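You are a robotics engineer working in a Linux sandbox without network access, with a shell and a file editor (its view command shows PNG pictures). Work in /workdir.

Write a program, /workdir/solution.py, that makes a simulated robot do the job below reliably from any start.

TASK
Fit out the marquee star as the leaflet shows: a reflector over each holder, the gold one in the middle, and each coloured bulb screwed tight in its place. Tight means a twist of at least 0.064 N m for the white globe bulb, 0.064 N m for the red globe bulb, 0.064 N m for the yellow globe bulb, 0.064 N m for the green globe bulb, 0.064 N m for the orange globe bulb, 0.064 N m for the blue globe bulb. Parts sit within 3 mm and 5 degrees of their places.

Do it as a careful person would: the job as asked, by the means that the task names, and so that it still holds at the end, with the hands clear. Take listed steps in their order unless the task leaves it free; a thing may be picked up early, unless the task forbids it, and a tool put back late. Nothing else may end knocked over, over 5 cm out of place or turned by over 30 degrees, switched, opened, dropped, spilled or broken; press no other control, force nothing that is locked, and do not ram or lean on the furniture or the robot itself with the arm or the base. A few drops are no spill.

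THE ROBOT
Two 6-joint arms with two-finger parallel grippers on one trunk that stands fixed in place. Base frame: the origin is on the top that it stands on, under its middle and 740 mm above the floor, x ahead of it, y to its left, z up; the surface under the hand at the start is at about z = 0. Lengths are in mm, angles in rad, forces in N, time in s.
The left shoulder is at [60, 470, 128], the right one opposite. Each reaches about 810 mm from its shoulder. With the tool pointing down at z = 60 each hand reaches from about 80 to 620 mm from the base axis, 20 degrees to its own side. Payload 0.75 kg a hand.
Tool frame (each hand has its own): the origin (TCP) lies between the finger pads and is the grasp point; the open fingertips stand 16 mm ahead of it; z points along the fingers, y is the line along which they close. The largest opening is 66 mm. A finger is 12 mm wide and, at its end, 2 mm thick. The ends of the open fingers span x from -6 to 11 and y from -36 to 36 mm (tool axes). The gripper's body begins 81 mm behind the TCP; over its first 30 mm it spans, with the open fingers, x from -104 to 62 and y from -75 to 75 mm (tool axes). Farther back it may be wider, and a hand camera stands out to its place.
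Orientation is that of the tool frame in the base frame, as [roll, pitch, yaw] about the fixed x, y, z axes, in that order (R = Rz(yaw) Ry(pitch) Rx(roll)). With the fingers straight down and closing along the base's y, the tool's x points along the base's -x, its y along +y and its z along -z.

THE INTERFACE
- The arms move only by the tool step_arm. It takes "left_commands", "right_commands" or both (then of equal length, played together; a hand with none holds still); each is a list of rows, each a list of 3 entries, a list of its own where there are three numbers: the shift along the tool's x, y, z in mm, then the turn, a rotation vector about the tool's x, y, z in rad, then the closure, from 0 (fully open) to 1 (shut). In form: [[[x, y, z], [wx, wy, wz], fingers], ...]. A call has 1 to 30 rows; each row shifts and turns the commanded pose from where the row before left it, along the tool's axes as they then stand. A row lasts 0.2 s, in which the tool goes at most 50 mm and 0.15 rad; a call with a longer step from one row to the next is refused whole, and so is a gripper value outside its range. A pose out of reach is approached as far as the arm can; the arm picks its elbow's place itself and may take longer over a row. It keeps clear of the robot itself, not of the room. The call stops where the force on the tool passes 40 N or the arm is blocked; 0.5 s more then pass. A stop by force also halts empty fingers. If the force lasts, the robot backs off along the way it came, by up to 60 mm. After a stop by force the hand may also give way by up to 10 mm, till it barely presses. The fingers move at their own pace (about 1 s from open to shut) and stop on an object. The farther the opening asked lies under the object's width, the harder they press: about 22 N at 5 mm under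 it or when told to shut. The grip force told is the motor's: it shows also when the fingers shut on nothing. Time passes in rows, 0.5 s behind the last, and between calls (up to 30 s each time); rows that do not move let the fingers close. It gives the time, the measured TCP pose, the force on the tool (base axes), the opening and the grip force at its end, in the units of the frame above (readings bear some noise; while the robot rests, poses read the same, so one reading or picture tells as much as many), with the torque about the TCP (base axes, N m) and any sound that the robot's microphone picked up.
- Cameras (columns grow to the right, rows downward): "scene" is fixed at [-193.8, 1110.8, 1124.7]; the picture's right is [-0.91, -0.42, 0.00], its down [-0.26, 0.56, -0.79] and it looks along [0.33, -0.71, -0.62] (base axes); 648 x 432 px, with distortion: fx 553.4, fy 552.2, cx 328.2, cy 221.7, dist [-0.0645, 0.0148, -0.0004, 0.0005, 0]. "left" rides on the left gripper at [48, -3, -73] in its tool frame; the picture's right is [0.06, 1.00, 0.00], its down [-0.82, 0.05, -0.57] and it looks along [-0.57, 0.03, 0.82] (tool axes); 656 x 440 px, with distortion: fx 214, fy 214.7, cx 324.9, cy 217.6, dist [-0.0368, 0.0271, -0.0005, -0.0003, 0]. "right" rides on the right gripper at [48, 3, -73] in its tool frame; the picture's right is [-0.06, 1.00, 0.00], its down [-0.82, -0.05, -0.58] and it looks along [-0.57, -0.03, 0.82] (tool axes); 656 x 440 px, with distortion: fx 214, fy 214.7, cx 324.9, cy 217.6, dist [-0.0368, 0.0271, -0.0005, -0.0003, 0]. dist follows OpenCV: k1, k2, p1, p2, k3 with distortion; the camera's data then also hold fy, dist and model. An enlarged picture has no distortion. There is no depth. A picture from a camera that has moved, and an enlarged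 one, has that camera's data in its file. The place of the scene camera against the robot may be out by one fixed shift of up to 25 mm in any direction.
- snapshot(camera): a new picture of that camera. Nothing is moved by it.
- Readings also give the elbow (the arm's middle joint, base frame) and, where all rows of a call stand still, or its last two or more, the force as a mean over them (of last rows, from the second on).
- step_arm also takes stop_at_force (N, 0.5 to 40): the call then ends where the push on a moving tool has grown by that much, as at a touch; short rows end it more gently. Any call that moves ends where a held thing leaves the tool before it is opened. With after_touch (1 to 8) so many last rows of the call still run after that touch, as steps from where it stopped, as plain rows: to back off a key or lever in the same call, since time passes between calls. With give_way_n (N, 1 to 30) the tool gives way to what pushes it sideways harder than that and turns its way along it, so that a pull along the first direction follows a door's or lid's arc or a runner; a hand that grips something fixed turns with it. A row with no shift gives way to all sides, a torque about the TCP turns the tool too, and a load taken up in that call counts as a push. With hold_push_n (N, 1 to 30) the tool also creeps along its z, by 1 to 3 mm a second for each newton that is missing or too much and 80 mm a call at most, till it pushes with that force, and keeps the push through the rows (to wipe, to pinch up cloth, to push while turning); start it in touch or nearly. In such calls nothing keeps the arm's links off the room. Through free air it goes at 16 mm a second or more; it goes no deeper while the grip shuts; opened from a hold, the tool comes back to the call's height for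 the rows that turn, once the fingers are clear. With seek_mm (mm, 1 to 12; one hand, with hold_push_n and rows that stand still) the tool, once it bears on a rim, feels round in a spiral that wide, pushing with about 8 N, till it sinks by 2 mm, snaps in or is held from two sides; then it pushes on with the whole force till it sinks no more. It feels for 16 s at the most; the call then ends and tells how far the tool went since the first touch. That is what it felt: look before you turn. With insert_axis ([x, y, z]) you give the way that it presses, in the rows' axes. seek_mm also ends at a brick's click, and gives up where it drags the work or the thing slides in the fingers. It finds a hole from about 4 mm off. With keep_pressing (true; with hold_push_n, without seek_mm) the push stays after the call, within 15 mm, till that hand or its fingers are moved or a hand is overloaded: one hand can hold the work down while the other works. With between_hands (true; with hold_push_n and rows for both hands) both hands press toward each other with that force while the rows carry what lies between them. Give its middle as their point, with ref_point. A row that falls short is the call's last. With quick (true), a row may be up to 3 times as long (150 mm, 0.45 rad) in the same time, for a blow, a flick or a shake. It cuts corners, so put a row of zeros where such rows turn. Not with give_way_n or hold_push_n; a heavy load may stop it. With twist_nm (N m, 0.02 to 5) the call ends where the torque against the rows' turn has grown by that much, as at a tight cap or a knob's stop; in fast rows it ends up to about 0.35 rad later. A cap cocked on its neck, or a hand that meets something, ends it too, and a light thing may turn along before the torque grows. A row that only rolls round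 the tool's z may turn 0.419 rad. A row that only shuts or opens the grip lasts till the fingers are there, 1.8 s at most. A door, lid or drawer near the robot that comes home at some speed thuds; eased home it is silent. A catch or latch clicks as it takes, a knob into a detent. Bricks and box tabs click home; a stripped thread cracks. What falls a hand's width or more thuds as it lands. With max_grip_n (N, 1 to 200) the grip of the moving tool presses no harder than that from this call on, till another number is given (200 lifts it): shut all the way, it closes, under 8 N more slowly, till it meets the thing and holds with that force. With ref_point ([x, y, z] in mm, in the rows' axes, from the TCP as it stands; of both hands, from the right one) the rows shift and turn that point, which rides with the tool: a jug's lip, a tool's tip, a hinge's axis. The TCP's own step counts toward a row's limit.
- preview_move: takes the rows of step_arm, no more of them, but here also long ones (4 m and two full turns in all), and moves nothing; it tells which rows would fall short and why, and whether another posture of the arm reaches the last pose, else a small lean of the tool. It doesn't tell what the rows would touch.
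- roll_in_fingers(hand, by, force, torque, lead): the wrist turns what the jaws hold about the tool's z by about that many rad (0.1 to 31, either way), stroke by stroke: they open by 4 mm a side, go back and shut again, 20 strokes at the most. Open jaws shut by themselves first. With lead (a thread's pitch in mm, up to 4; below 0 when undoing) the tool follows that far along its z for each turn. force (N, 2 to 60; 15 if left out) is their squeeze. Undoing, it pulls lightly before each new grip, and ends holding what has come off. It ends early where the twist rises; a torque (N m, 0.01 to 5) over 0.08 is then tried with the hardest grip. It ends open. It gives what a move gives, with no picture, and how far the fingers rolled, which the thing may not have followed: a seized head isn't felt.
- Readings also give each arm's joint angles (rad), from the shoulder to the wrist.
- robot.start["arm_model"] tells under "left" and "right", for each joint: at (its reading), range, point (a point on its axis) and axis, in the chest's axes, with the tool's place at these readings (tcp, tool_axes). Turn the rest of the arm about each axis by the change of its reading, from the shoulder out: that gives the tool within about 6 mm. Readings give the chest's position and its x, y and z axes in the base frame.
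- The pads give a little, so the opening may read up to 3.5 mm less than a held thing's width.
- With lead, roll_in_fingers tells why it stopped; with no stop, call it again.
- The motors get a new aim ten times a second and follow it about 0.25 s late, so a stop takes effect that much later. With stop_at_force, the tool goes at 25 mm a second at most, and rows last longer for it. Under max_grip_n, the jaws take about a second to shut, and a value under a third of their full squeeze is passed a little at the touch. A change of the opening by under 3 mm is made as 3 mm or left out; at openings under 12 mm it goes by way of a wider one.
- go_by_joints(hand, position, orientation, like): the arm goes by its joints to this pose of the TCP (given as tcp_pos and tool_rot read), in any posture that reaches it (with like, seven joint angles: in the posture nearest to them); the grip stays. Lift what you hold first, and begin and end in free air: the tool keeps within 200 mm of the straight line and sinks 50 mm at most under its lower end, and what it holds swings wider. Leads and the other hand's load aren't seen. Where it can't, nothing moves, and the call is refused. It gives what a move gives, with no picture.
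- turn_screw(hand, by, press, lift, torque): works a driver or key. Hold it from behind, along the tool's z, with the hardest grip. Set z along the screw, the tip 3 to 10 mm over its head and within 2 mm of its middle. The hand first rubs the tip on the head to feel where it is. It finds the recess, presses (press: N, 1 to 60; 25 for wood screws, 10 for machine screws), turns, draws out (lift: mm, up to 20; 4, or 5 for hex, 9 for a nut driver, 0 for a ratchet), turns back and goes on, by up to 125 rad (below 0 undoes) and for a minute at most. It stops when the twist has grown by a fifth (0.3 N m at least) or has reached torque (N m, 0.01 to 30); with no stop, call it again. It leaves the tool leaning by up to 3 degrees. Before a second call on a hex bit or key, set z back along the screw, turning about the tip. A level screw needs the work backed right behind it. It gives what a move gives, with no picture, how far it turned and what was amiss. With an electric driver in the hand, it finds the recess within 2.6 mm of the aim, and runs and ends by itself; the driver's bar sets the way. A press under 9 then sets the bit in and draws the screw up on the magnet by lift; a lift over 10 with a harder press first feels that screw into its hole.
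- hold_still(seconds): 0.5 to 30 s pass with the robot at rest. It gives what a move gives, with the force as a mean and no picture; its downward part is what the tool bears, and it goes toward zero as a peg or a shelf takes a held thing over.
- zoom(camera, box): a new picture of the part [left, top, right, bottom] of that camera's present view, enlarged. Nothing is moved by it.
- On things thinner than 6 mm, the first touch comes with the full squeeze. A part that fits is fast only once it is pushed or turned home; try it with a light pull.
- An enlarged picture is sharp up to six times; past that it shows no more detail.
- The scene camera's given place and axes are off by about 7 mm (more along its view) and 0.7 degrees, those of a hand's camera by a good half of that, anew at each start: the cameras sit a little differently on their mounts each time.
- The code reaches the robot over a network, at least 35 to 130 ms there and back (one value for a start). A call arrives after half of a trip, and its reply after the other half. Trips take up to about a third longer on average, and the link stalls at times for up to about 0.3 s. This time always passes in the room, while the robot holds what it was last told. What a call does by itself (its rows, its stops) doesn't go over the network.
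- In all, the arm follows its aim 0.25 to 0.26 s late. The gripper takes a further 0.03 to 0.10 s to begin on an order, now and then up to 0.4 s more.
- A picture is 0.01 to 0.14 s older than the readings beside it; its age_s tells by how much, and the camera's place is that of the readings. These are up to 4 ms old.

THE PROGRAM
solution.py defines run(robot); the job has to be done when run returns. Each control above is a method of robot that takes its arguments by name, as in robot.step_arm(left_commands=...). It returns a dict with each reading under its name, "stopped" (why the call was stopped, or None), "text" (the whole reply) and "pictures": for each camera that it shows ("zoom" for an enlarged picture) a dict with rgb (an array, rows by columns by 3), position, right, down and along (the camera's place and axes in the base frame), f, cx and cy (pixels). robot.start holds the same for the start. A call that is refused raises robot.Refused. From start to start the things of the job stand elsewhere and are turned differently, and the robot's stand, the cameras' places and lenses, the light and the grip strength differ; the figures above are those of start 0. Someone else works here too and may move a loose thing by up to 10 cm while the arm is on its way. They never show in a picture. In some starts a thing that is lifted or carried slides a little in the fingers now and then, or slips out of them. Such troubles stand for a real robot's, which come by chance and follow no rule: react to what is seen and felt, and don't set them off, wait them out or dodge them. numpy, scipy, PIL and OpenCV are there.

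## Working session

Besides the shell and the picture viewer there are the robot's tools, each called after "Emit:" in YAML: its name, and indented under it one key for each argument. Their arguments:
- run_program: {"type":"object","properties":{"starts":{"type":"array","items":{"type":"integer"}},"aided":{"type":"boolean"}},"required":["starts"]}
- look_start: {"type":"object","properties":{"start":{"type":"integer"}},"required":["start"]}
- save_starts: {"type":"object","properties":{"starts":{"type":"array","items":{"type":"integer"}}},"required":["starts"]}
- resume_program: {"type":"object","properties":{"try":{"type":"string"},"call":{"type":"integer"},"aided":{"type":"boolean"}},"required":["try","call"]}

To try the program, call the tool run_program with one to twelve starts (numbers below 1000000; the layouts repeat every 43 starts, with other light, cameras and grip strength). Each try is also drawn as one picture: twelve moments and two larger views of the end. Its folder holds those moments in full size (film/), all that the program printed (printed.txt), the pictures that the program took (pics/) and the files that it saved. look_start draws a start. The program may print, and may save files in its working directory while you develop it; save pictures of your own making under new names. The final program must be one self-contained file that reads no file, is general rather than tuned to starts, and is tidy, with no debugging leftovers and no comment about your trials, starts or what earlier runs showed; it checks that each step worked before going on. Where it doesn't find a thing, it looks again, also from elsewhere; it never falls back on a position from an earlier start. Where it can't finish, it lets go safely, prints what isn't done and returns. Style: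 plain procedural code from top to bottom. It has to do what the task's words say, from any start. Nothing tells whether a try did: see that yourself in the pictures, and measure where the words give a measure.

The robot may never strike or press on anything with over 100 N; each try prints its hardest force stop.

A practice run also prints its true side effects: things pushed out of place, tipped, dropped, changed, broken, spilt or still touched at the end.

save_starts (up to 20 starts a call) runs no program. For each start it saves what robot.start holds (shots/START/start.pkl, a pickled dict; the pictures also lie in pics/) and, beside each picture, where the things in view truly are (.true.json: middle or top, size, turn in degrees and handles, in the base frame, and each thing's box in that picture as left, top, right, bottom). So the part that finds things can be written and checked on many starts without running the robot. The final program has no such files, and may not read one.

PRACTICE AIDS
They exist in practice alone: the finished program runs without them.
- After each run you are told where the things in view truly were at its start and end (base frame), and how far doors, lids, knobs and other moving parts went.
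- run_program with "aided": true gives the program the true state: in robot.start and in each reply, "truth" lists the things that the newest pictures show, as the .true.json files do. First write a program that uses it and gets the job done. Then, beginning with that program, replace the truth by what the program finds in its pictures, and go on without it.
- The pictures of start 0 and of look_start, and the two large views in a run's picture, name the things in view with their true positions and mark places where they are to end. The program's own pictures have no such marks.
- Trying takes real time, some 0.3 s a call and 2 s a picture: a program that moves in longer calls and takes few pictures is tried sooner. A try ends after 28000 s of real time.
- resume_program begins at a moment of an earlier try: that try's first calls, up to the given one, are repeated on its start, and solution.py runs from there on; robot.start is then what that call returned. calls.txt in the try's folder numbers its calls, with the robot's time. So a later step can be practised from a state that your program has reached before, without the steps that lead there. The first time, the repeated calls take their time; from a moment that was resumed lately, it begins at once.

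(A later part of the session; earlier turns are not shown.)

```bash
cd /workdir; ls; wc -l solution.py; cmp solution.py final_032.py; ls runs/032_start30 runs/032_start33 | head -50
```

```text
__pycache__
all.pkl
all2.pkl
build.sh
cl.py
ctx.py
dev
ed.py
f.sh
fails.py
feat.pkl
final.sh
final_032.py
globes_res.pkl
held.pkl
leaf.py
lint.py
mk.sh
mont.py
o1.txt
o2.txt
p1.py
p10.py
p11.py
p2.py
p3.py
p4.py
p5.py
p6.py
p7.py
p8.py
p9.py
pics
res.sh
runs
shots
sm.py
solution.py
src
src_022
src_027
src_030
start0
t1.py
t10.py
t11.py
t12.py
t13.py
t14.py
t15.py
t16.py
t17.py
t18.py
t19.py
t2.py
t20.py
t21.py
t22.py
t23.py
t24.py
t25.py
t26.py
t27.py
t28.py
t29.py
t3.py
t30.py
t31.py
t32.py
t33.py
t34.py
t35.py
t36.py
t37.py
t38.py
t39.py
t4.py
t40.py
t41.py
t42.py
t43.py
t44.py
t45.py
t46.py
t47.py
t48.py
t49.py
t5.py
t50.py
t51.py
t52.py
t53.py
t54.py
t55.py
t56.py
t57.py
t58.py
t59.py
t6.py
t60.py
t61.py
t62.py
t63.py
t64.py
t65.py
t66.py
t67.py
t68.py
t69.py
t7.py
t70.py
t71.py
t72.py
t73.py
t74.py
t75.py
t76.py
t77.py
t78.py
t79.py
t8.py
t80.py
t81.py
t82.py
t9.py
tr.py
tr2.py
v1.py
2040 solution.py
runs/032_start30:
calls.txt
film
film.png
pics
printed.txt
solution.py

runs/032_start33:
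calls.txt
film
film.png
pics
printed.txt
solution.py
```

```bash
cd /workdir; cat src/a_geometry.py src/d_paths.py
```

```text
"""Fits out the marquee star: a reflector over each holder, then each bulb screwed tight in its place.

The arms' readings are some millimetres and degrees out, so every picture of a hand's camera is used to correct
one estimate of the arms' errors and of the places of the star and the board. Each part is found in pictures,
measured again in the fingers, steered to its holder and checked there. Lengths are in mm, angles in rad.
"""
import cv2
import numpy as np
from scipy import ndimage
from scipy.spatial.transform import Rotation

HANDS = ('left', 'right')
SIDE = {'left': 1, 'right': -1}
X, Y, Z = np.eye(3)
DEG = np.pi / 180
FIFTH = 72 * DEG


def require(condition, trouble):
    if not condition:
        raise RuntimeError(trouble)


# ---------------------------------------------------------------- geometry

def frame(position=(0, 0, 0), rotvec=(0, 0, 0)):
    pose = np.eye(4)
    pose[:3, :3] = cv2.Rodrigues(np.array(rotvec, float))[0]
    pose[:3, 3] = position
    return pose


def turn(axis, angle):
    return frame(rotvec=axis * angle)


def inverse(pose):
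    return np.linalg.inv(pose)


def carry(pose, points):
    return np.asarray(points) @ pose[:3, :3].T + pose[:3, 3]


def rotvec_of(pose):
    return Rotation.from_matrix(pose[:3, :3]).as_rotvec()


def norm(vectors):
    return np.linalg.norm(vectors, axis=-1)


def unit(vectors):
    return vectors / (norm(vectors)[..., None] + 1e-12)


def heading(angle):
    return np.stack([np.cos(angle), np.sin(angle), np.zeros_like(angle)], -1)


def angle_between(a, b):
    return np.arccos(np.clip(unit(a) @ unit(b), -1, 1))


def tilt_of(pose):
    return angle_between(pose[:3, 2], Z)


def raised(pose, height):
    return frame(Z * height) @ pose


def swing(a, b):
    """The shortest turn that takes direction a to direction b."""
    return turn(unit(np.cross(a, b)), angle_between(a, b))


def tool_pose(position, yaw=0.0, lean=0.0):
    """Fingers down; with lean > 0 they point toward the heading yaw and the camera dips."""
    return frame(position, Z * yaw) @ turn(Y, np.pi - lean)


def lines(starts, ends, count, margin=0.06):
    share = np.linspace(margin, 1 - margin, count)[:, None]
    return starts[:, None] * (1 - share) + ends[:, None] * share


# ---------------------------------------------------------------- the arms

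SHOULDER = {'left': np.array([60, 470, 127.8]), 'right': np.array([60, -470, 127.8])}
UPPER_ARM, FOREARM, HAND_LENGTH = 305.87, 300.0, 199.8
OPEN = 66.0
LOWEST = np.array([-2.6, -1.3, 0.4, -2.2, 0.25, -2.97])
HIGHEST = np.array([2.6, 1.35, 2.75, 2.2, 2.12, 2.97])

# The joints are soft: how far an aim has to lead its joint against friction, how far the joint
# sags per N m of load, and by how much its resting place scatters (rad).
STICTION = np.array([2.5, 19.0, 7.5, 1.2, 3.2, 3.0]) * 1e-3
SAG = np.array([2.95, 1.6, 14.0, 7.0]) * 1e-3
SCATTER = np.array([1.3, 2.5, 3.0, 1.8, 2.2, 2.2]) * 1e-3

# One estimate holds all that the pictures correct. Per arm: joint offsets, droop under gravity,
# base shift, tool shift and turn, and joint slack, which holds only near the present posture.
# Then x, y and yaw of the star and of the board.
OFFSET, DROOP, BASE, TOOL, SLACK = slice(0, 6), slice(6, 10), slice(10, 13), slice(13, 19), slice(19, 25)
ARM = {'left': slice(0, 25), 'right': slice(25, 50)}
STAR, BOARD = slice(50, 53), slice(53, 56)
SLACK_SPREAD = np.array([0.12, 0.12, 0.15, 0.3, 0.3, 0.3]) * DEG
ARM_SPREAD = np.r_[np.full(6, 2.5 * DEG), np.array([0.4, 0.5, 1.0, 1.0]) * DEG, np.full(3, 1.5),
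                   np.full(3, 1.0), np.full(3, 0.4 * DEG), SLACK_SPREAD]

belief = {}
arms = {}
# The hands and postures at which a move was stopped or a grasp missed.
setbacks = []


def other_hand(hand):
    return HANDS[hand == 'left']


def links(hand, q):
    """Frames of the shoulder, the elbow, the wrist and the tool."""
    shoulder = frame(SHOULDER[hand], Z * q[0]) @ turn(Y, q[1])
    elbow = shoulder @ frame(Z * UPPER_ARM, Y * q[2])
    wrist = elbow @ frame(Z * FOREARM, Z * q[3]) @ turn(Y, q[4])
    return shoulder, elbow, wrist, wrist @ frame(Z * HAND_LENGTH, Z * q[5])


def joints_of(hand, pose):
    wrist = pose[:3, 3] - HAND_LENGTH * pose[:3, 2] - SHOULDER[hand]
    bend = np.arccos(np.clip((wrist @ wrist - UPPER_ARM ** 2 - FOREARM ** 2) / (2 * UPPER_ARM * FOREARM), -1, 1))
    yaw = np.arctan2(wrist[1], wrist[0])
    pitch = (np.arctan2(np.hypot(wrist[0], wrist[1]), wrist[2])
             - np.arctan2(FOREARM * np.sin(bend), UPPER_ARM + FOREARM * np.cos(bend)))
    rest = (turn(Z, yaw) @ turn(Y, pitch + bend))[:3, :3].T @ pose[:3, :3]
    return np.array([yaw, pitch, bend, np.arctan2(rest[1, 2], rest[0, 2]), np.arccos(np.clip(rest[2, 2], -1, 1)),
                     np.arctan2(rest[2, 1], -rest[2, 0])])


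def gravity_torques(hand, q):
    """Rough load (N m) on the shoulder, elbow, forearm roll and wrist pitch."""
    shoulder, elbow, wrist, tool = links(hand, q)
    weights = np.array([carry(shoulder, Z * 150), carry(elbow, Z * 150), carry(tool, [-10, 0, -120])])
    joints = ((shoulder, 1, 0), (elbow, 1, 1), (elbow, 2, 2), (wrist, 1, 2))
    return np.array([0.009 * np.cross(link[:3, axis], Z) @ (weights[first:] - link[:3, 3]).sum(0)
                     for link, axis, first in joints])


def joint_errors(errors, torques):
    total = errors[OFFSET] + errors[SLACK]
    total[1:5] += errors[DROOP] * torques
    return total


def true_pose(hand, q=None, state=None, torques=None):
    """Where the tool really is at the joint readings q."""
    q = arms[hand]['q'] if q is None else q
    errors = (belief['mean'] if state is None else state)[ARM[hand]]
    torques = gravity_torques(hand, q) if torques is None else torques
    tool = links(hand, q + joint_errors(errors, torques))[3]
    return frame(errors[BASE]) @ tool @ frame(*errors[TOOL].reshape(2, 3))


def readings_for(hand, pose):
    """The joint readings at which the tool really is at this pose."""
    errors = belief['mean'][ARM[hand]]
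    q = joints_of(hand, frame(-errors[BASE]) @ pose @ inverse(frame(*errors[TOOL].reshape(2, 3))))
    return q - joint_errors(errors, gravity_torques(hand, q - errors[OFFSET]))


def joint_room(q):
    """How far a posture is from the limits and the singular postures; negative beyond them."""
    wrist_radius = UPPER_ARM * np.sin(q[1]) + FOREARM * np.sin(q[1] + q[2])
    return min(np.minimum(q - LOWEST, HIGHEST - q).min(), (wrist_radius - 80) / 200)


def read_pose(reply, hand):
    return frame(reply[hand + '_tcp_pos'], Rotation.from_euler('xyz', reply[hand + '_tool_rot']).as_rotvec())


def note(reply):
    """Takes over the readings of a reply. What is known of the slack fades as an arm travels."""
    for hand in HANDS:
        arm = arms[hand]
        q = joints_of(hand, read_pose(reply, hand))
        kept = np.exp(-np.abs(q - arm.get('q', q)) @ [2, 2, 2, 1, 1, 0.5])
        fade = np.ones(len(belief['mean']))
        fade[ARM[hand]][SLACK] = kept
        fresh = np.zeros(len(fade))
        fresh[ARM[hand]][SLACK] = (1 - kept ** 2) * SLACK_SPREAD ** 2
        belief['mean'] = belief['mean'] * fade
        belief['cov'] = belief['cov'] * np.outer(fade, fade) + np.diag(fresh)
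        arm.update(q=q, reply=reply, width=reply[hand + '_grip_width'])
    return reply


def sag_at(hand, q):
    return arms[hand]['drag'][:, 0] - np.r_[0, SAG * gravity_torques(hand, q), 0]


def friction_scale(hand, q):
    """The shoulder's friction grows with its load."""
    return np.r_[1, 0.47 + 0.076 * abs(gravity_torques(hand, q)[0]), 1, 1, 1, 1]


def forget_aim(hand):
    """After a call that moved the aim by itself, the aim is taken to be where the arm is."""
    arm = arms[hand]
    arm['drag'][:, 0] = 0
    arm['aim'] = arm['q'] + sag_at(hand, arm['q'])
    arm['drag_cov'][:, 0, 0] += STICTION ** 2
    arm['adrift'] = True


def anchor(robot, hand):
    """Sets the arm's aim to a known pose; only in free air."""
    arm = arms[hand]
    forget_aim(hand)
    pose = links(hand, arm['aim'])[3]
    try:
        note(robot.go_by_joints(hand=hand, position=pose[:3, 3].tolist(),
                                like=list(arm['reply'][hand + '_joint angles']),
                                orientation=Rotation.from_matrix(pose[:3, :3]).as_euler('xyz').tolist()))
        arm['adrift'] = False
    except robot.Refused as refusal:
        print('anchor: %s' % refusal)


def pieces(hand, a, b, step):
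    """The way between two postures, cut so that no piece shifts or turns the tool by too much."""
    postures = np.linspace(a, b, 5)
    poses = [links(hand, q)[3] for q in postures]
    moves = [inverse(p) @ r for p, r in zip(poses, poses[1:])]
    count = max(max(norm(m[:3, 3]) / step, norm(rotvec_of(m)) * 320 / step) for m in moves) * 4
    return np.linspace(a, b, int(count) + 2)[1:]


def send(robot, hand, aims):
    """Sends joint aims as rows."""
    arm = arms[hand]
    aims = [q for a, b in zip([arm['aim']] + aims, aims) for q in pieces(hand, a, b, 45)]
    poses = [links(hand, q)[3] for q in [arm['aim']] + aims]
    moves = [inverse(a) @ b for a, b in zip(poses, poses[1:])]
    rows = [[move[:3, 3].tolist(), rotvec_of(move).tolist(), arm['closure']] for move in moves]
    for first in range(0, len(rows), 30):
        stopped = note(robot.step_arm(**{hand + '_commands': rows[first:first + 30]}))['stopped']
        if stopped:
            forget_aim(hand)
            setbacks.append((hand, aims[-1]))
        require(not stopped, stopped)
        arm['aim'] = aims[first:first + 30][-1]


def drive(robot, hand, postures, step=35):
    """Takes the joints through these readings, each aim leading its joint by what sag and friction take."""
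    arm = arms[hand]
    q, aims = arm['q'], []
    scale = friction_scale(hand, q)
    sense = np.clip((arm['aim'] - q - sag_at(hand, q)) / arm['drag'][:, 1] / scale, -1, 1)
    for posture in postures:
        for goal in pieces(hand, q, posture, step):
            sense, scale = np.clip(sense + (goal - q) * 1500, -1, 1), friction_scale(hand, goal)
            aims.append(goal + sag_at(hand, goal) + sense * scale * arm['drag'][:, 1])
            q = goal
    distance = np.abs(q - arm['q']).sum()
    send(robot, hand, aims)
    if np.abs(q - arm['q']).max() > 0.1:
        forget_aim(hand)
    else:
        learn_drag(arm, sense, scale, q - arm['q'], distance)


def learn_drag(arm, sense, scale, shortfall, distance):
    """A small Kalman filter per joint for its remaining sag and its friction."""
    for j in range(6):
        cov = arm['drag_cov'][j]
        cov += np.diag([2.0 * min(distance + 0.15, 1.0), 0.03]) * SCATTER[j] ** 2
        if abs(sense[j]) > 0.99:
            seen = np.array([1, sense[j] * scale[j]])
            gain = cov @ seen / (seen @ cov @ seen + SCATTER[j] ** 2)
            arm['drag'][j] += gain * shortfall[j]
            arm['drag'][j, 1] = np.clip(arm['drag'][j, 1], 0.6 * STICTION[j], 1.5 * STICTION[j])
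            cov -= np.outer(gain, seen @ cov)


def slide(robot, hand, goal):
    """Moves the tool in a straight line."""
    start = true_pose(hand)
    move = inverse(start) @ goal
    count = int(max(norm(move[:3, 3]) / 12, norm(rotvec_of(move)) / 0.1)) + 1
    poses = [start @ frame(move[:3, 3] * s, rotvec_of(move) * s) for s in np.arange(1, count + 1) / count]
    drive(robot, hand, [readings_for(hand, pose) for pose in poses])


def miss(hand, goal, point=(0, 0, 0)):
    return carry(goal, point) - carry(true_pose(hand), point)


def final_steps(hand, goal, point):
    """The turns of the shoulder and of the wrist that take a point of the tool to its goal, and what each shifts."""
    q, here = arms[hand]['q'], carry(true_pose(hand), point)
    joints = np.eye(6)[[1, 3, 4]]
    slopes = np.array([(carry(true_pose(hand, q + 1e-3 * joint), point) - here) * 1e3 for joint in joints])
    amounts = np.linalg.solve(slopes.T, carry(goal, point) - here)
    return amounts[0] * joints[0], amounts[1:] @ joints[1:], amounts[1:] @ slopes[1:]


def steer(robot, hand, goal, point, within):
    """Nudges the wrist until the shoulder alone will take a point to its goal; the joints give in small jerks."""
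    for _ in range(10):
        _, wrist, shift = final_steps(hand, goal, point)
        if norm(shift) < within:
            return True
        wrist[np.abs(wrist) < 0.4 * np.abs(wrist).max()] = 0
        send(robot, hand, [arms[hand]['aim'] + wrist * 0.8])
    return False


def aim_to_sink(hand):
    """The present aim, with the shoulder's at the edge where it gives way downward."""
    arm = arms[hand]
    aim = arm['aim'].copy()
    edge = arm['q'] + sag_at(hand, arm['q']) + friction_scale(hand, arm['q']) * arm['drag'][:, 1]
    aim[1] = np.clip(aim[1], edge[1] - 0.003, edge[1] + 0.008)
    return aim


def sink(robot, hand, goal, point):
    """Turns the shoulder alone, so that a point of the tool comes down to the height of its goal."""
    send(robot, hand, [aim_to_sink(hand) + final_steps(hand, goal, point)[0]])


def settle(robot, hand, goal, point, within):
    """Corrects the place of a point that rides with the tool, as far as the soft joints allow."""
    for _ in range(4):
        error = miss(hand, goal, point)
        if norm(error[:2]) > 5 or error[2] > 2.5:
            slide(robot, hand, goal)
        elif error[2] < -2.5:
            sink(robot, hand, goal, point)
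        elif steer(robot, hand, frame(-Z * error[2]) @ goal, point, within) and abs(miss(hand, goal, point)[2]) < 3.5:
            break
    require(norm(miss(hand, goal, point)) < 7, 'the hand did not get to its place')


def set_grip(robot, hand, width, **options):
    arms[hand]['closure'] = float(np.clip(1 - width / OPEN, 0, 1))
    note(robot.step_arm(**{hand + '_commands': [[[0, 0, 0], [0, 0, 0], arms[hand]['closure']]]}, **options))
    return arms[hand]['width']


def forget_bearings():
    belief['mean'] = np.zeros(56)
    belief['cov'] = np.diag(np.r_[ARM_SPREAD, ARM_SPREAD, [500, 500, 1] * 2] ** 2)


def wake_arms(robot):
    forget_bearings()
    for hand in HANDS:
        lens = Rotation.from_euler('xyz', [-35.12, 0, 90 - 3.4 * SIDE[hand]], degrees=True).as_rotvec()
        arms[hand] = {'closure': 0.0, 'held': None, 'mount': frame([48, -3 * SIDE[hand], -73], lens),
                      'drag': np.stack([np.zeros(6), STICTION], 1),
                      'drag_cov': np.array([np.eye(2) * 0.02 * s ** 2 for s in STICTION])}
    note(robot.start)
    for hand in HANDS:
        anchor(robot, hand)
        arms[hand]['drag_cov'][:, 0, 0] = SCATTER ** 2


# ---------------------------------------------------------------- keeping clear

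def box_points(low, high, spacing=16):
    axes = [np.linspace(a, b, int((b - a) / spacing) + 2) for a, b in zip(low, high)]
    points = np.stack(np.meshgrid(*axes), -1).reshape(-1, 3)
    return points[((points == low) | (points == high)).sum(1) >= 2]


# The gripper in the tool frame: its rail, its camera and the box opposite; and one finger, with y from its pad.
GRIPPER_BODY = np.vstack([box_points([-25, -75, -111], [25, 75, -72]), box_points([25, -12, -110], [62, 12, -68]),
                          box_points([-110, -25, -135], [-25, 25, -81])])
FINGER_BODY = np.array([[-2, 0, 16], [9, 0, 17], [-2, 3, 16], [9, 3, 16], [-8, 2, 2], [12, 2, 2],
                        [-5, 9, 2], [11, 9, 2], [-12, 3, -11], [17, 3, -11], [-8, 15, -11], [14, 15, -11],
                        [-21, 5, -35], [25, 5, -35], [-12, 26, -35], [15, 26, -35], [-22, 36, -58], [22, 36, -58]])


def arm_balls(hand, q):
    """Centres and radii of balls that cover the elbow, the forearm and the wrist."""
    shoulder, elbow, wrist, tool = links(hand, q)
    centres = [carry(shoulder, [-70, 0, 294]), np.linspace(elbow[:3, 3], wrist[:3, 3], 6),
               np.linspace(wrist[:3, 3], carry(tool, -Z * 125), 3)]
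    return np.vstack(centres), 40.0


def gripper_points(width):
    finger = FINGER_BODY + Y * width / 2
    return np.vstack([GRIPPER_BODY, finger, finger * [1, -1, 1]])


def box_distance(points, middle, half):
    outside = np.abs(points - middle) - half
    return norm(np.maximum(outside, 0)) + np.minimum(outside.max(-1), 0)


def upright_distance(sideways, above):
    return np.hypot(np.maximum(sideways, 0), np.maximum(above, 0)) + np.minimum(np.maximum(sideways, above), 0)


def star_distance(points):
    """Sideways distance from the star's body, for points in its frame."""
    angle = np.abs((np.arctan2(points[..., 1], points[..., 0]) + 36 * DEG) % (72 * DEG) - 36 * DEG)
    folded = heading(angle) * norm(points[..., :2])[..., None] - STAR_CORNERS[0]
    side = STAR_CORNERS[1] - STAR_CORNERS[0]
    beside = folded - side * np.clip(folded @ side / (side @ side), 0, 1)[..., None]
    return norm(beside) * np.sign(beside @ np.cross(side, Z)) - 5


def thing_distance(thing, points):
    """How far points are from a part; the hand comes from above, so the room under a globe counts as solid."""
    local = carry(inverse(thing['pose']), points)
    radius, height = norm(local[..., :2]), local[..., 2]
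    if thing['kind'] == 'bulb':
        from_globe = norm(np.maximum(points - thing['pose'][:3, 3], [-np.inf, -np.inf, 0])) - GLOBE
        return np.minimum(from_globe, upright_distance(radius - 8, np.abs(height + 25) - 10.5))
    return upright_distance(radius - RIM_OUTER, np.abs(height + BOWL_DEPTH / 2) - BOWL_DEPTH / 2)


def scene_distance(points, ignore=()):
    """How far points are from the table and all on it; the leaflet and the room round the board count as solid."""
    on_board, on_star = carry(inverse(placed(BOARD)), points), carry(inverse(placed(STAR)), points)
    height, beside_star = points[..., 2], star_distance(on_star)
    distances = [height, box_distance(on_board, 0, MAT_HALF + [6, 6, MAT_Z]),
                 upright_distance(beside_star, height - FACE_Z),
                 upright_distance(np.abs(beside_star + 2.5) - 2.5, height - RIM_Z),
                 upright_distance(norm((on_star[..., None, :] - HOLDERS)[..., :2]).min(-1) - HOLDER_RADIUS,
                                  height - HOLDER_Z),
                 upright_distance(norm((on_star - HANGER)[..., :2]) - 18, height - 32),
                 upright_distance(np.abs(on_board[..., 1]) - 250, 0.94 * (175 - on_board[..., 0]) + 0.34 * height),
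                 upright_distance(430 - on_board[..., 1], height - 95),
                 on_board[..., 1] + 597, norm(points[..., :2]) - 70]
    distances += [upright_distance(norm((points - shoulder)[..., :2]) - radius, height - top)
                  for shoulder in SHOULDER.values() for radius, top in ((108, 25), (55, 170))]
    distances += [box_distance(on_board, rack, RACK_HALF + Z * RACK_Z) for rack in RACKS]
    distances += [thing_distance(thing, points) for thing in things if not any(thing is other for other in ignore)]
    return np.min(distances, 0)


def foot_gap(hand, q, width):
    """How much nearer to the arm's own foot the robot would let the wrist and the fingers go."""
    points = carry(links(hand, q)[3], [[-17, 0, -167], [0, width / 2 + 7, -36], [0, -width / 2 - 7, -36]])
    return (box_distance(points, SHOULDER[hand] * [1, 1, 0], np.array([40, 30, 63])) - [159, 97, 97]).min()


def clearance(hand, q, width, ignore=(), load=None):
    """The least gap that the arm, and the load that it holds, leave at this posture; the fingertips need less."""
    tool = true_pose(hand, q)
    points = gripper_points(width)
    credit = np.interp(points[:, 2], [-35, 2, 16], [0, 4, 7])
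    if load is not None:
        points = np.vstack([points] + [carry(load['grip'], cloud[::3]) for cloud in body_of(load)])
    points = carry(tool, points)
    centres, radius = arm_balls(hand, q)
    other = other_hand(hand)
    others = np.vstack([arm_balls(other, arms[other]['q'])[0], carry(true_pose(other), gripper_points(OPEN)[::4])])
    gaps = scene_distance(np.vstack([points, centres]), (*ignore, load))
    gaps[:len(credit)] += credit
    gaps[len(points):] -= radius
    between = norm(np.vstack([points[::3], centres])[:, None] - others).min() - 2 * radius
    return min(gaps.min(), between, foot_gap(hand, q, width))


def travel(robot, hand, pose, margin=15):
    """Goes to a pose through free air, over what is in the way or round it toward the middle of the table."""
    arm = arms[hand]
    if arm['adrift']:
        anchor(robot, hand)
    start, goal = arm['q'], readings_for(hand, pose)

    def gap(q):
        return clearance(hand, q, arm['width'], load=arm['held'])

    needed = min(margin, gap(start) - 1, gap(goal) - 1)
    ways = []
    for rise, inward in ((0, 0), (0.08, 0), (0.16, 0), (0.26, 0), (0.38, 0), (0.16, 0.25), (0.3, 0.5)):
        lift = np.array([-inward * SIDE[hand], -rise, 0, 0, 0, 0])
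        way = [start + lift, goal + lift, goal] if rise else [goal]
        least = min(gap(q) for a, b in zip([start] + way, way) for q in pieces(hand, a, b, 25))
        ways.append((least, way))
        if least >= needed:
            break
    drive(robot, hand, max(ways, key=lambda entry: entry[0])[1])
    if np.abs(goal - arm['q']).max() > 0.03:
        say('arrived off', (goal - arm['q']) * 1e3)  # DEV
        anchor(robot, hand)
        drive(robot, hand, [goal])


def choose_pose(hand, candidates, width, ignore=(), least=8, room=0.05):
    """Of (cost, pose) pairs, the cheapest that leaves this much gap and joint room; else the pose is None."""
    rated = []
    for cost, pose in candidates:
        q = readings_for(hand, pose)
        if joint_room(q) > room:
            cost += sum(np.exp(-(np.abs(q - there).sum() / 0.6) ** 2) for which, there in setbacks if which == hand)
            rated.append((cost + 3 * max(0.4 - joint_room(q), 0) + 0.03 * np.abs(q - arms[hand]['q']).sum(), q, pose))
    best = (np.inf, None)
    for cost, q, pose in sorted(rated, key=lambda entry: entry[0]):
        if cost >= best[0]:
            break
        gap = clearance(hand, q, width, ignore)
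        cost += 0.12 * max(max(least, 8) + 6 - gap, 0)
        if gap > least and cost < best[0]:
            best = (cost, pose)
    return best


def outward(hand, point):
    return np.arctan2(*(point - SHOULDER[hand])[1::-1])


def viewpoint(hand, point, distance, facing=None, dip=0.0):
    """A pose from which the camera, facing that way and dipped by so much, sees a point ahead of the fingers."""
    out = outward(hand, point)
    facing = out if facing is None else facing
    leans = [(out, lean * DEG) for lean in (0, 10, -10, 20, 30, 45)]
    leans += [(out + side * DEG, lean * DEG) for side in (70, -70) for lean in (22, 36)]
    return choose_pose(hand, [
        (abs(lean) * 2 + abs(way - out) / 2 + abs(roll) + extra / 40,
         tool_pose(point, way, lean) @ turn(Z, way - facing + roll) @ turn(Y, -dip) @ frame(-Z * (distance + extra)))
        for way, lean in leans for roll in (0, 0.6, -0.6, 1.2, -1.2) for extra in (0, 30, 60)], OPEN, least=14)[1]


def look(robot, hand, point=None, radius=45):
    """Takes a picture, and an enlarged one of a point; corrects the estimate by them."""
    pictures = [snap(robot, hand)]
    held = arms[hand]['held']
    if held is not None:
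        held['pose'] = true_pose(hand) @ held['grip']
    kl(pictures[0])  # DEV
    locate(pictures[0])  # FINAL
    counts = locate(pictures[0])  # DEV
    say('look', hand, pictures[0].get('call'), counts.ravel())  # DEV
    for thing in things:
        if thing['seat'] is not None:
            thing['pose'] = placed(STAR) @ thing['seat']
    if held is not None:
        held['pose'] = true_pose(hand) @ held['grip']
    if point is not None:
        pictures.append(enlarge(robot, pictures[0], point, radius))
    return pictures
```

```bash
cd /workdir; cat src/f_handling.py
```

```text
# ---------------------------------------------------------------- picking up and setting down

# Per kind of part: the openings to take it and to let it go with, the grip force, and the range of its held width.
OPENING = {'reflector': OPEN, 'bulb': 58.0}
RELEASE = {'reflector': 59.0, 'bulb': 52.0}
GRIP_FORCE = {'reflector': 10, 'bulb': 8}
HELD_WIDTH = {'reflector': (44, 53), 'bulb': (31, 43)}
# How much farther toward the fingertips a part may sit where there is no room for a deep grip.
SHALLOWER = {'reflector': 3.5, 'bulb': 5.5}
# Heights of the origins over a holder's top: of a seated reflector, and of a bulb set in and screwed home.
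REFLECTOR_SEATED, BULB_SET_IN, BULB_HOME = 1.5, 32.8, 25.0
# Places of the board's frame at which a part may be laid down.
RESTING_PLACES = [(x, y, MAT_Z if abs(y) < MAT_HALF[1] else 0) for y in (-267, -440, -480, 200, 250, 300, -160)
                  for x in (0, -60, 60, -110, 110)]


def holder_pose(holder, height=0.0):
    return placed(STAR) @ frame(HOLDERS[holder] + Z * height)


def offset_from(holder, pose):
    """Where a pose's origin is against a holder's top."""
    return pose[:3, 3] - holder_pose(holder)[:3, 3]


def seat_height(thing):
    return REFLECTOR_SEATED if thing['kind'] == 'reflector' else BULB_SET_IN


def nearest_hand(point):
    return min(HANDS, key=lambda hand: norm(point - SHOULDER[hand]))


def holding(hand, grip, pose, width, ignore, **margins):
    """The cost and pose of the tool that best holds a part, with this grip, at a pose; the part may spin."""
    tools = [pose @ turn(Z, spin) @ inverse(grip) for spin in np.arange(0, 360, 12) * DEG]
    leans = [np.pi - tilt_of(tool) for tool in tools]
    candidates = [(lean / 2, tool) for lean, tool in zip(leans, tools) if lean < 50 * DEG]
    return choose_pose(hand, candidates, width, ignore, **margins)


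def plan_grasp(thing, grips, target=None, cramped=None):
    """The cost, hand, tool pose and opening for taking a part by one of the (cost, grip) pairs, on its way to a target.

    In a cramped place the fingers open less, may take it by their very tips, and make do with that gap."""
    kind, best = thing['kind'], (np.inf, None, None, None)
    width, least = OPENING[kind], 6
    if cramped:
        width, least = RELEASE[kind], cramped
        grips = grips + [(cost + 1, raised(grip, SHALLOWER[kind])) for cost, grip in grips]
    for hand in HANDS:
        for cost, grip in grips:
            if cost >= best[0]:
                continue
            more, tool = holding(hand, grip, thing['pose'], width, [thing], least=least)
            if tool is not None and target is not None:
                more += holding(hand, grip, target, RELEASE[kind], [thing])[0]
            if cost + more < best[0]:
                best = (cost + more, hand, tool, width)
    return best


def free_places(thing):
    """Points of the board or the table with nothing near, the nearest first."""
    places = carry(placed(BOARD), RESTING_PLACES)
    places = places[scene_distance(places + Z * 38, [thing]) > 34]
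    return places[np.argsort(norm(places - thing['pose'][:3, 3]))]


def refit_reflector(picture, pose):
    """The pose of a reflector that an enlarged picture shows at or near this one; None if it is not there."""
    fits = [fit_thing('reflector', pose, picture, *search)
            for search in ((2, 0.06, (4, 2.5, 1.5, 1, 1)), (4, 0.2, (10, 6, 4, 2.5, 1.5, 1, 1)))]
    if all(counts[0, 0] < 0.8 * counts[0, 1] for _, counts in fits):
        camera = picture['pose'][:3, :3]
        shifts = np.mgrid[-3:4, -7:8, -6:7:3].reshape(3, -1).T @ camera.T
        tipped = [pose @ turn(camera[:, 0] @ pose[:3, :3], tip * DEG) for tip in range(-28, 29, 4)]
        fits += [fit_thing('reflector', start, picture, 3, 0.15, (4, 2.5, 1.5, 1, 1))
                 for start in likely_reflectors(picture, tipped, shifts)]
    found, counts = max(fits, key=lambda fit: fit[1][0, 0])
    say('refit', picture['call'], counts.ravel(), len(fits))  # DEV
    return found if counts[0, 0] > 0.55 * max(counts[0, 1], 60) else None


def refit_bulb(picture, bulb):
    """The pose of a bulb that is about where it is believed to be, or None. Notes whether its stem shows."""
    pose = bulb['pose']
    held = arms[picture['hand']]['held'] is bulb
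    centre = find_globe(picture, bulb['colour'], pose[:3, 3], least_tint=0 if held else 0.15)
    if centre is None:
        return None
    axes = axes_between(0, 55 * DEG)
    found, score = search_axis([picture], [centre], bulb['colour'], axes @ pose[:3, :3].T, 15 * np.arccos(axes[:, 2]))
    say('refit', picture['call'], 'score %.0f turned %.1f' % (score, angle_between(found[:3, 2], pose[:3, 2]) / DEG))  # DEV
    bulb['stem_shows'] = score > 11
    return found if bulb['stem_shows'] else frame(centre - pose[:3, 3]) @ pose


def refit(picture, thing):
    return refit_reflector(picture, thing['pose']) if thing['kind'] == 'reflector' else refit_bulb(picture, thing)


def grips_it(hand, kind):
    return HELD_WIDTH[kind][0] < arms[hand]['width'] < HELD_WIDTH[kind][1]


def measure_held(robot, hand):
    """Finds how the part lies in the fingers."""
    thing = arms[hand]['held']
    require(grips_it(hand, thing['kind']), 'the part has slipped out')
    middle = carry(true_pose(hand) @ thing['grip'], -Z * 8)
    picture = look(robot, hand, middle, 32)[1]
    pose = refit(picture, thing)
    require(pose is not None, 'the part does not show in the fingers')
    thing.update(pose=pose, grip=inverse(true_pose(hand)) @ pose)
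    kp('held', [picture], thing['kind'], thing['colour'], pose); say('grip', thing['grip'][:3, 3], thing['grip'][:3, 2] / DEG, 'tilt %.1f' % (tilt_of(pose) / DEG))  # DEV


def hover(robot, hand, thing, tool, width):
    """Looks at a part from above the tool pose that takes it; returns that pose corrected, or None to plan anew."""
    use(robot, hand)
    if abs(arms[hand]['width'] - width) > 2:
        set_grip(robot, hand, width)
    travel(robot, hand, raised(tool, 42))
    before = thing['pose']
    pictures = look(robot, hand, before[:3, 3], 40)
    pose = refit(pictures[1], thing)
    if pose is None and thing['kind'] == 'reflector':
        pose = refit_reflector(pictures[1], search_reflector(pictures[0], before[:3, 3], 24)[0])
    kp('hover', pictures[1:], thing['kind'], thing['colour'], pose)  # DEV
    if pose is None:
        forget(thing)
    require(pose is not None, 'the part is no longer where it was')
    thing['pose'], shift = pose, pose[:3, 3] - before[:3, 3]
    say('hover shift', shift, 'turn %.1f' % (angle_between(pose[:3, 2], before[:3, 2]) / DEG))  # DEV
    return frame(shift) @ tool if norm(shift) < 6 and angle_between(pose[:3, 2], before[:3, 2]) < 10 * DEG else None


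def pick_up(robot, thing, target, grips, other_grips):
    """Lifts a part, by a grip that gets it to the target or else by one of the others; returns the hand."""
    kind = thing['kind']
    for _ in range(4):
        for wishes in ((grips, target), (other_grips, None), (other_grips, None, 6), (other_grips, None, 3)):
            _, hand, tool, width = plan_grasp(thing, *wishes)
            if hand is not None:
                break
        require(hand, 'the part cannot be got at')
        say('planned', hand, (inverse(tool) @ thing['pose'])[:3, 2] / DEG, 'lean %.0f' % (180 - tilt_of(tool) / DEG), width)  # DEV
        tool = hover(robot, hand, thing, tool, width)
        if tool is not None:
            break
    require(tool is not None, 'the part does not look the same twice')
    point = carry(inverse(tool), thing['pose'][:3, 3])
    slide(robot, hand, tool)
    settle(robot, hand, tool, point, 1.3)
    rep(hand, 'at part', tool, point)  # DEV
    thing.update(seat=None, taken_at=tool, grip=inverse(true_pose(hand)) @ thing['pose'])
    thing['grip'][1, 3] = 0
    arms[hand]['held'] = thing
    set_grip(robot, hand, 0, max_grip_n=GRIP_FORCE[kind])
    if not grips_it(hand, kind):
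        setbacks.append((hand, arms[hand]['q']))
        raise RuntimeError('the fingers did not close on the part')
    slide(robot, hand, raised(true_pose(hand), 25))
    measure_held(robot, hand)
    require(thing['grip'][2, 3] - point[2] < 10, 'the part has slid to the fingertips')
    return hand


def let_go(robot, hand):
    """Opens the fingers and lifts them clear."""
    arm = arms[hand]
    thing, arm['held'] = arm['held'], None
    thing['pose'] = true_pose(hand) @ thing['grip']
    set_grip(robot, hand, RELEASE[thing['kind']])
    slide(robot, hand, raised(true_pose(hand), 40))


def put_down(robot, hand, tool):
    """Sets the held part down with the tool at this pose, or without one where it was taken."""
    thing = arms[hand]['held']
    tool = thing['taken_at'] if tool is None else tool
    travel(robot, hand, raised(tool, 25))
    look(robot, hand)
    slide(robot, hand, raised(tool, 5))
    sink(robot, hand, raised(tool, -2), thing['grip'][:3, 3])
    rep(hand, 'put down', tool, thing['grip'][:3, 3])  # DEV
    let_go(robot, hand)


def carry_to(robot, hand, holder, depth):
    """Carries the held part to a little above a holder; tells whether its grip allows that."""
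    thing = arms[hand]['held']
    tool = holding(hand, thing['grip'], holder_pose(holder, seat_height(thing)), RELEASE[thing['kind']], [thing],
                   least=4, room=-0.05)[1]
    if tool is None:
        return False
    travel(robot, hand, raised(tool, depth - seat_height(thing) + 20))
    measure_held(robot, hand)
    return True


def tool_over(hand, holder, height):
    """The tool pose nearest to the present one that holds the part upright at this height over a holder."""
    grip = arms[hand]['held']['grip']
    pose = true_pose(hand) @ grip
    upright = swing(pose[:3, 2], Z) @ pose
    upright[:3, 3] = holder_pose(holder, height)[:3, 3]
    return upright @ inverse(grip)


def line_up(robot, hand, holder, depth):
    """Brings the held part's lower end, which lies depth under its origin, just over a holder's mouth."""
    thing = arms[hand]['held']
    for tries in range(12):
        goal, end = tool_over(hand, holder, depth), carry(thing['grip'], -Z * depth)
        error, aside = miss(hand, goal, end), norm(final_steps(hand, goal, end)[2])
        say('line up', error, 'aside %.2f' % aside)  # DEV
        q = readings_for(hand, goal)
        require(joint_room(q) > -0.1 and clearance(hand, q, arms[hand]['width'], [thing]) > 3,
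                'the grip no longer serves')
        if tilt_of(thing['pose']) > max(2.5, 0.5 * tries) * DEG or aside > 5 or not -12 < error[2] < -1:
            slide(robot, hand, raised(goal, 8))
        elif aside > max(0.95, 0.6 + 0.12 * tries):
            steer(robot, hand, goal, end, 0.75)
        else:
            return
        measure_held(robot, hand)
    raise RuntimeError('the part could not be lined up with its holder')


def lift_again(robot, hand):
    slide(robot, hand, raised(true_pose(hand), 14))
    measure_held(robot, hand)


# ---------------------------------------------------------------- the reflectors

def reflector_grip(lean):
    """The fingers take a reflector by its outer wall, their tips 11 mm under its rim."""
    pad = np.array([3.5 + 3 * np.sin(lean), 0, 12])
    depth = 11.3 - 5 * np.cos(lean) - (5.5 - 3 * abs(np.sin(lean))) * abs(np.sin(lean))
    return inverse(tool_pose(-Z * depth, 0, lean) @ frame(-pad))


REFLECTOR_GRIPS = [(abs(lean - 10) / 100 + (abs(lean - 10) / 45) ** 3, reflector_grip(lean * DEG))
                   for lean in (10, 0, 20, -10, 28, 35, -20, 42, -30)]


def plan_laying_flat(hand, reflector):
    """The tool pose that lays the held reflector on a free place."""
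    plans = [holding(hand, reflector['grip'], frame(place + Z * BOWL_DEPTH), RELEASE['reflector'], [reflector], least=3)
             for place in free_places(reflector)[:12]]
    return min([(cost + number / 10, tool) for number, (cost, tool) in enumerate(plans)] + [(np.inf, None)],
               key=lambda plan: plan[0])[1]


def put_on(robot, hand, holder):
    """Lowers the held reflector over a holder; tells whether the holder has come through its hole."""
    thing = arms[hand]['held']
    line_up(robot, hand, holder, BOWL_DEPTH)
    end = carry(thing['grip'], -Z * BOWL_DEPTH)
    entry, goal = tool_over(hand, holder, BOWL_DEPTH - 3), tool_over(hand, holder, REFLECTOR_SEATED - 1)
    aim = aim_to_sink(hand)
    send(robot, hand, [aim + final_steps(hand, entry, end)[0], aim + sum(final_steps(hand, goal, end)[:2])])
    doubt_star(0.3)
    measure_held(robot, hand)
    offset = offset_from(holder, thing['pose'] @ frame(-Z * BOWL_DEPTH))
    rep(hand, 'put on', goal, end); say('offset', offset, 'tilt %.1f' % (tilt_of(thing['pose']) / DEG))  # DEV
    return offset[2] < -7 and norm(offset[:2]) < 3.5


def sits_on(picture, holder):
    """Whether an enlarged picture shows a reflector seated on a holder."""
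    pose = refit_reflector(picture, holder_pose(holder, REFLECTOR_SEATED))
    if pose is None:
        return False
    offset = offset_from(holder, pose)
    say('seated', holder, offset, '%.1f' % (tilt_of(pose) / DEG))  # DEV
    return norm(offset[:2]) < 2.8 and offset[2] < REFLECTOR_SEATED + 2.8 and tilt_of(pose) < 4.5 * DEG


def inspect_holder(robot, holder):
    """Looks down at a holder, from several sides if need be; tells whether a reflector sits on it."""
    hand = nearest_hand(holder_pose(holder)[:3, 3])
    use(robot, hand)
    for facing in (0, 1.2, -1.2):
        place = holder_pose(holder)[:3, 3]
        pose = viewpoint(hand, place, 75, outward(hand, place) + facing)
        if pose is not None:
            travel(robot, hand, pose)
            picture = look(robot, hand)[0]
            if sits_on(enlarge(robot, picture, holder_pose(holder)[:3, 3], 35), holder):
                return True
    return False


def note_seated(holder):
    seat = frame(HOLDERS[holder] + Z * REFLECTOR_SEATED)
    things.append({'kind': 'reflector', 'colour': METALS[holder], 'pose': placed(STAR) @ seat, 'seat': seat})


def reflector_on(holder):
    return next((thing for thing in things
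                 if is_seated(thing) and norm(thing['seat'][:3, 3] - HOLDERS[holder]) < 20), None)


def has_reflector(holder):
    return reflector_on(holder) is not None


def fit_reflector(robot, holder):
    loose = loose_parts(robot, 'reflector', METALS[holder])
    target = holder_pose(holder, REFLECTOR_SEATED)
    in_the_way = [thing for thing in loose if thing['pose'][2, 3] > RIM_Z]
    reflector = min(in_the_way or loose, key=lambda thing: min(plan_grasp(thing, REFLECTOR_GRIPS, target)[0],
                                                               9 + plan_grasp(thing, REFLECTOR_GRIPS)[0]))
    hand = pick_up(robot, reflector, target, REFLECTOR_GRIPS, REFLECTOR_GRIPS)
    require(carry_to(robot, hand, holder, BOWL_DEPTH), 'the grip does not serve')
    for _ in range(3):
        if put_on(robot, hand, holder):
            break
        lift_again(robot, hand)
    else:
        raise RuntimeError('the reflector did not go over its holder')
    let_go(robot, hand)
    forget(reflector)
    picture = look(robot, hand, holder_pose(holder)[:3, 3], 35)[1]
    require(sits_on(picture, holder) or inspect_holder(robot, holder), 'the reflector is not seated')
    note_seated(holder)
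```

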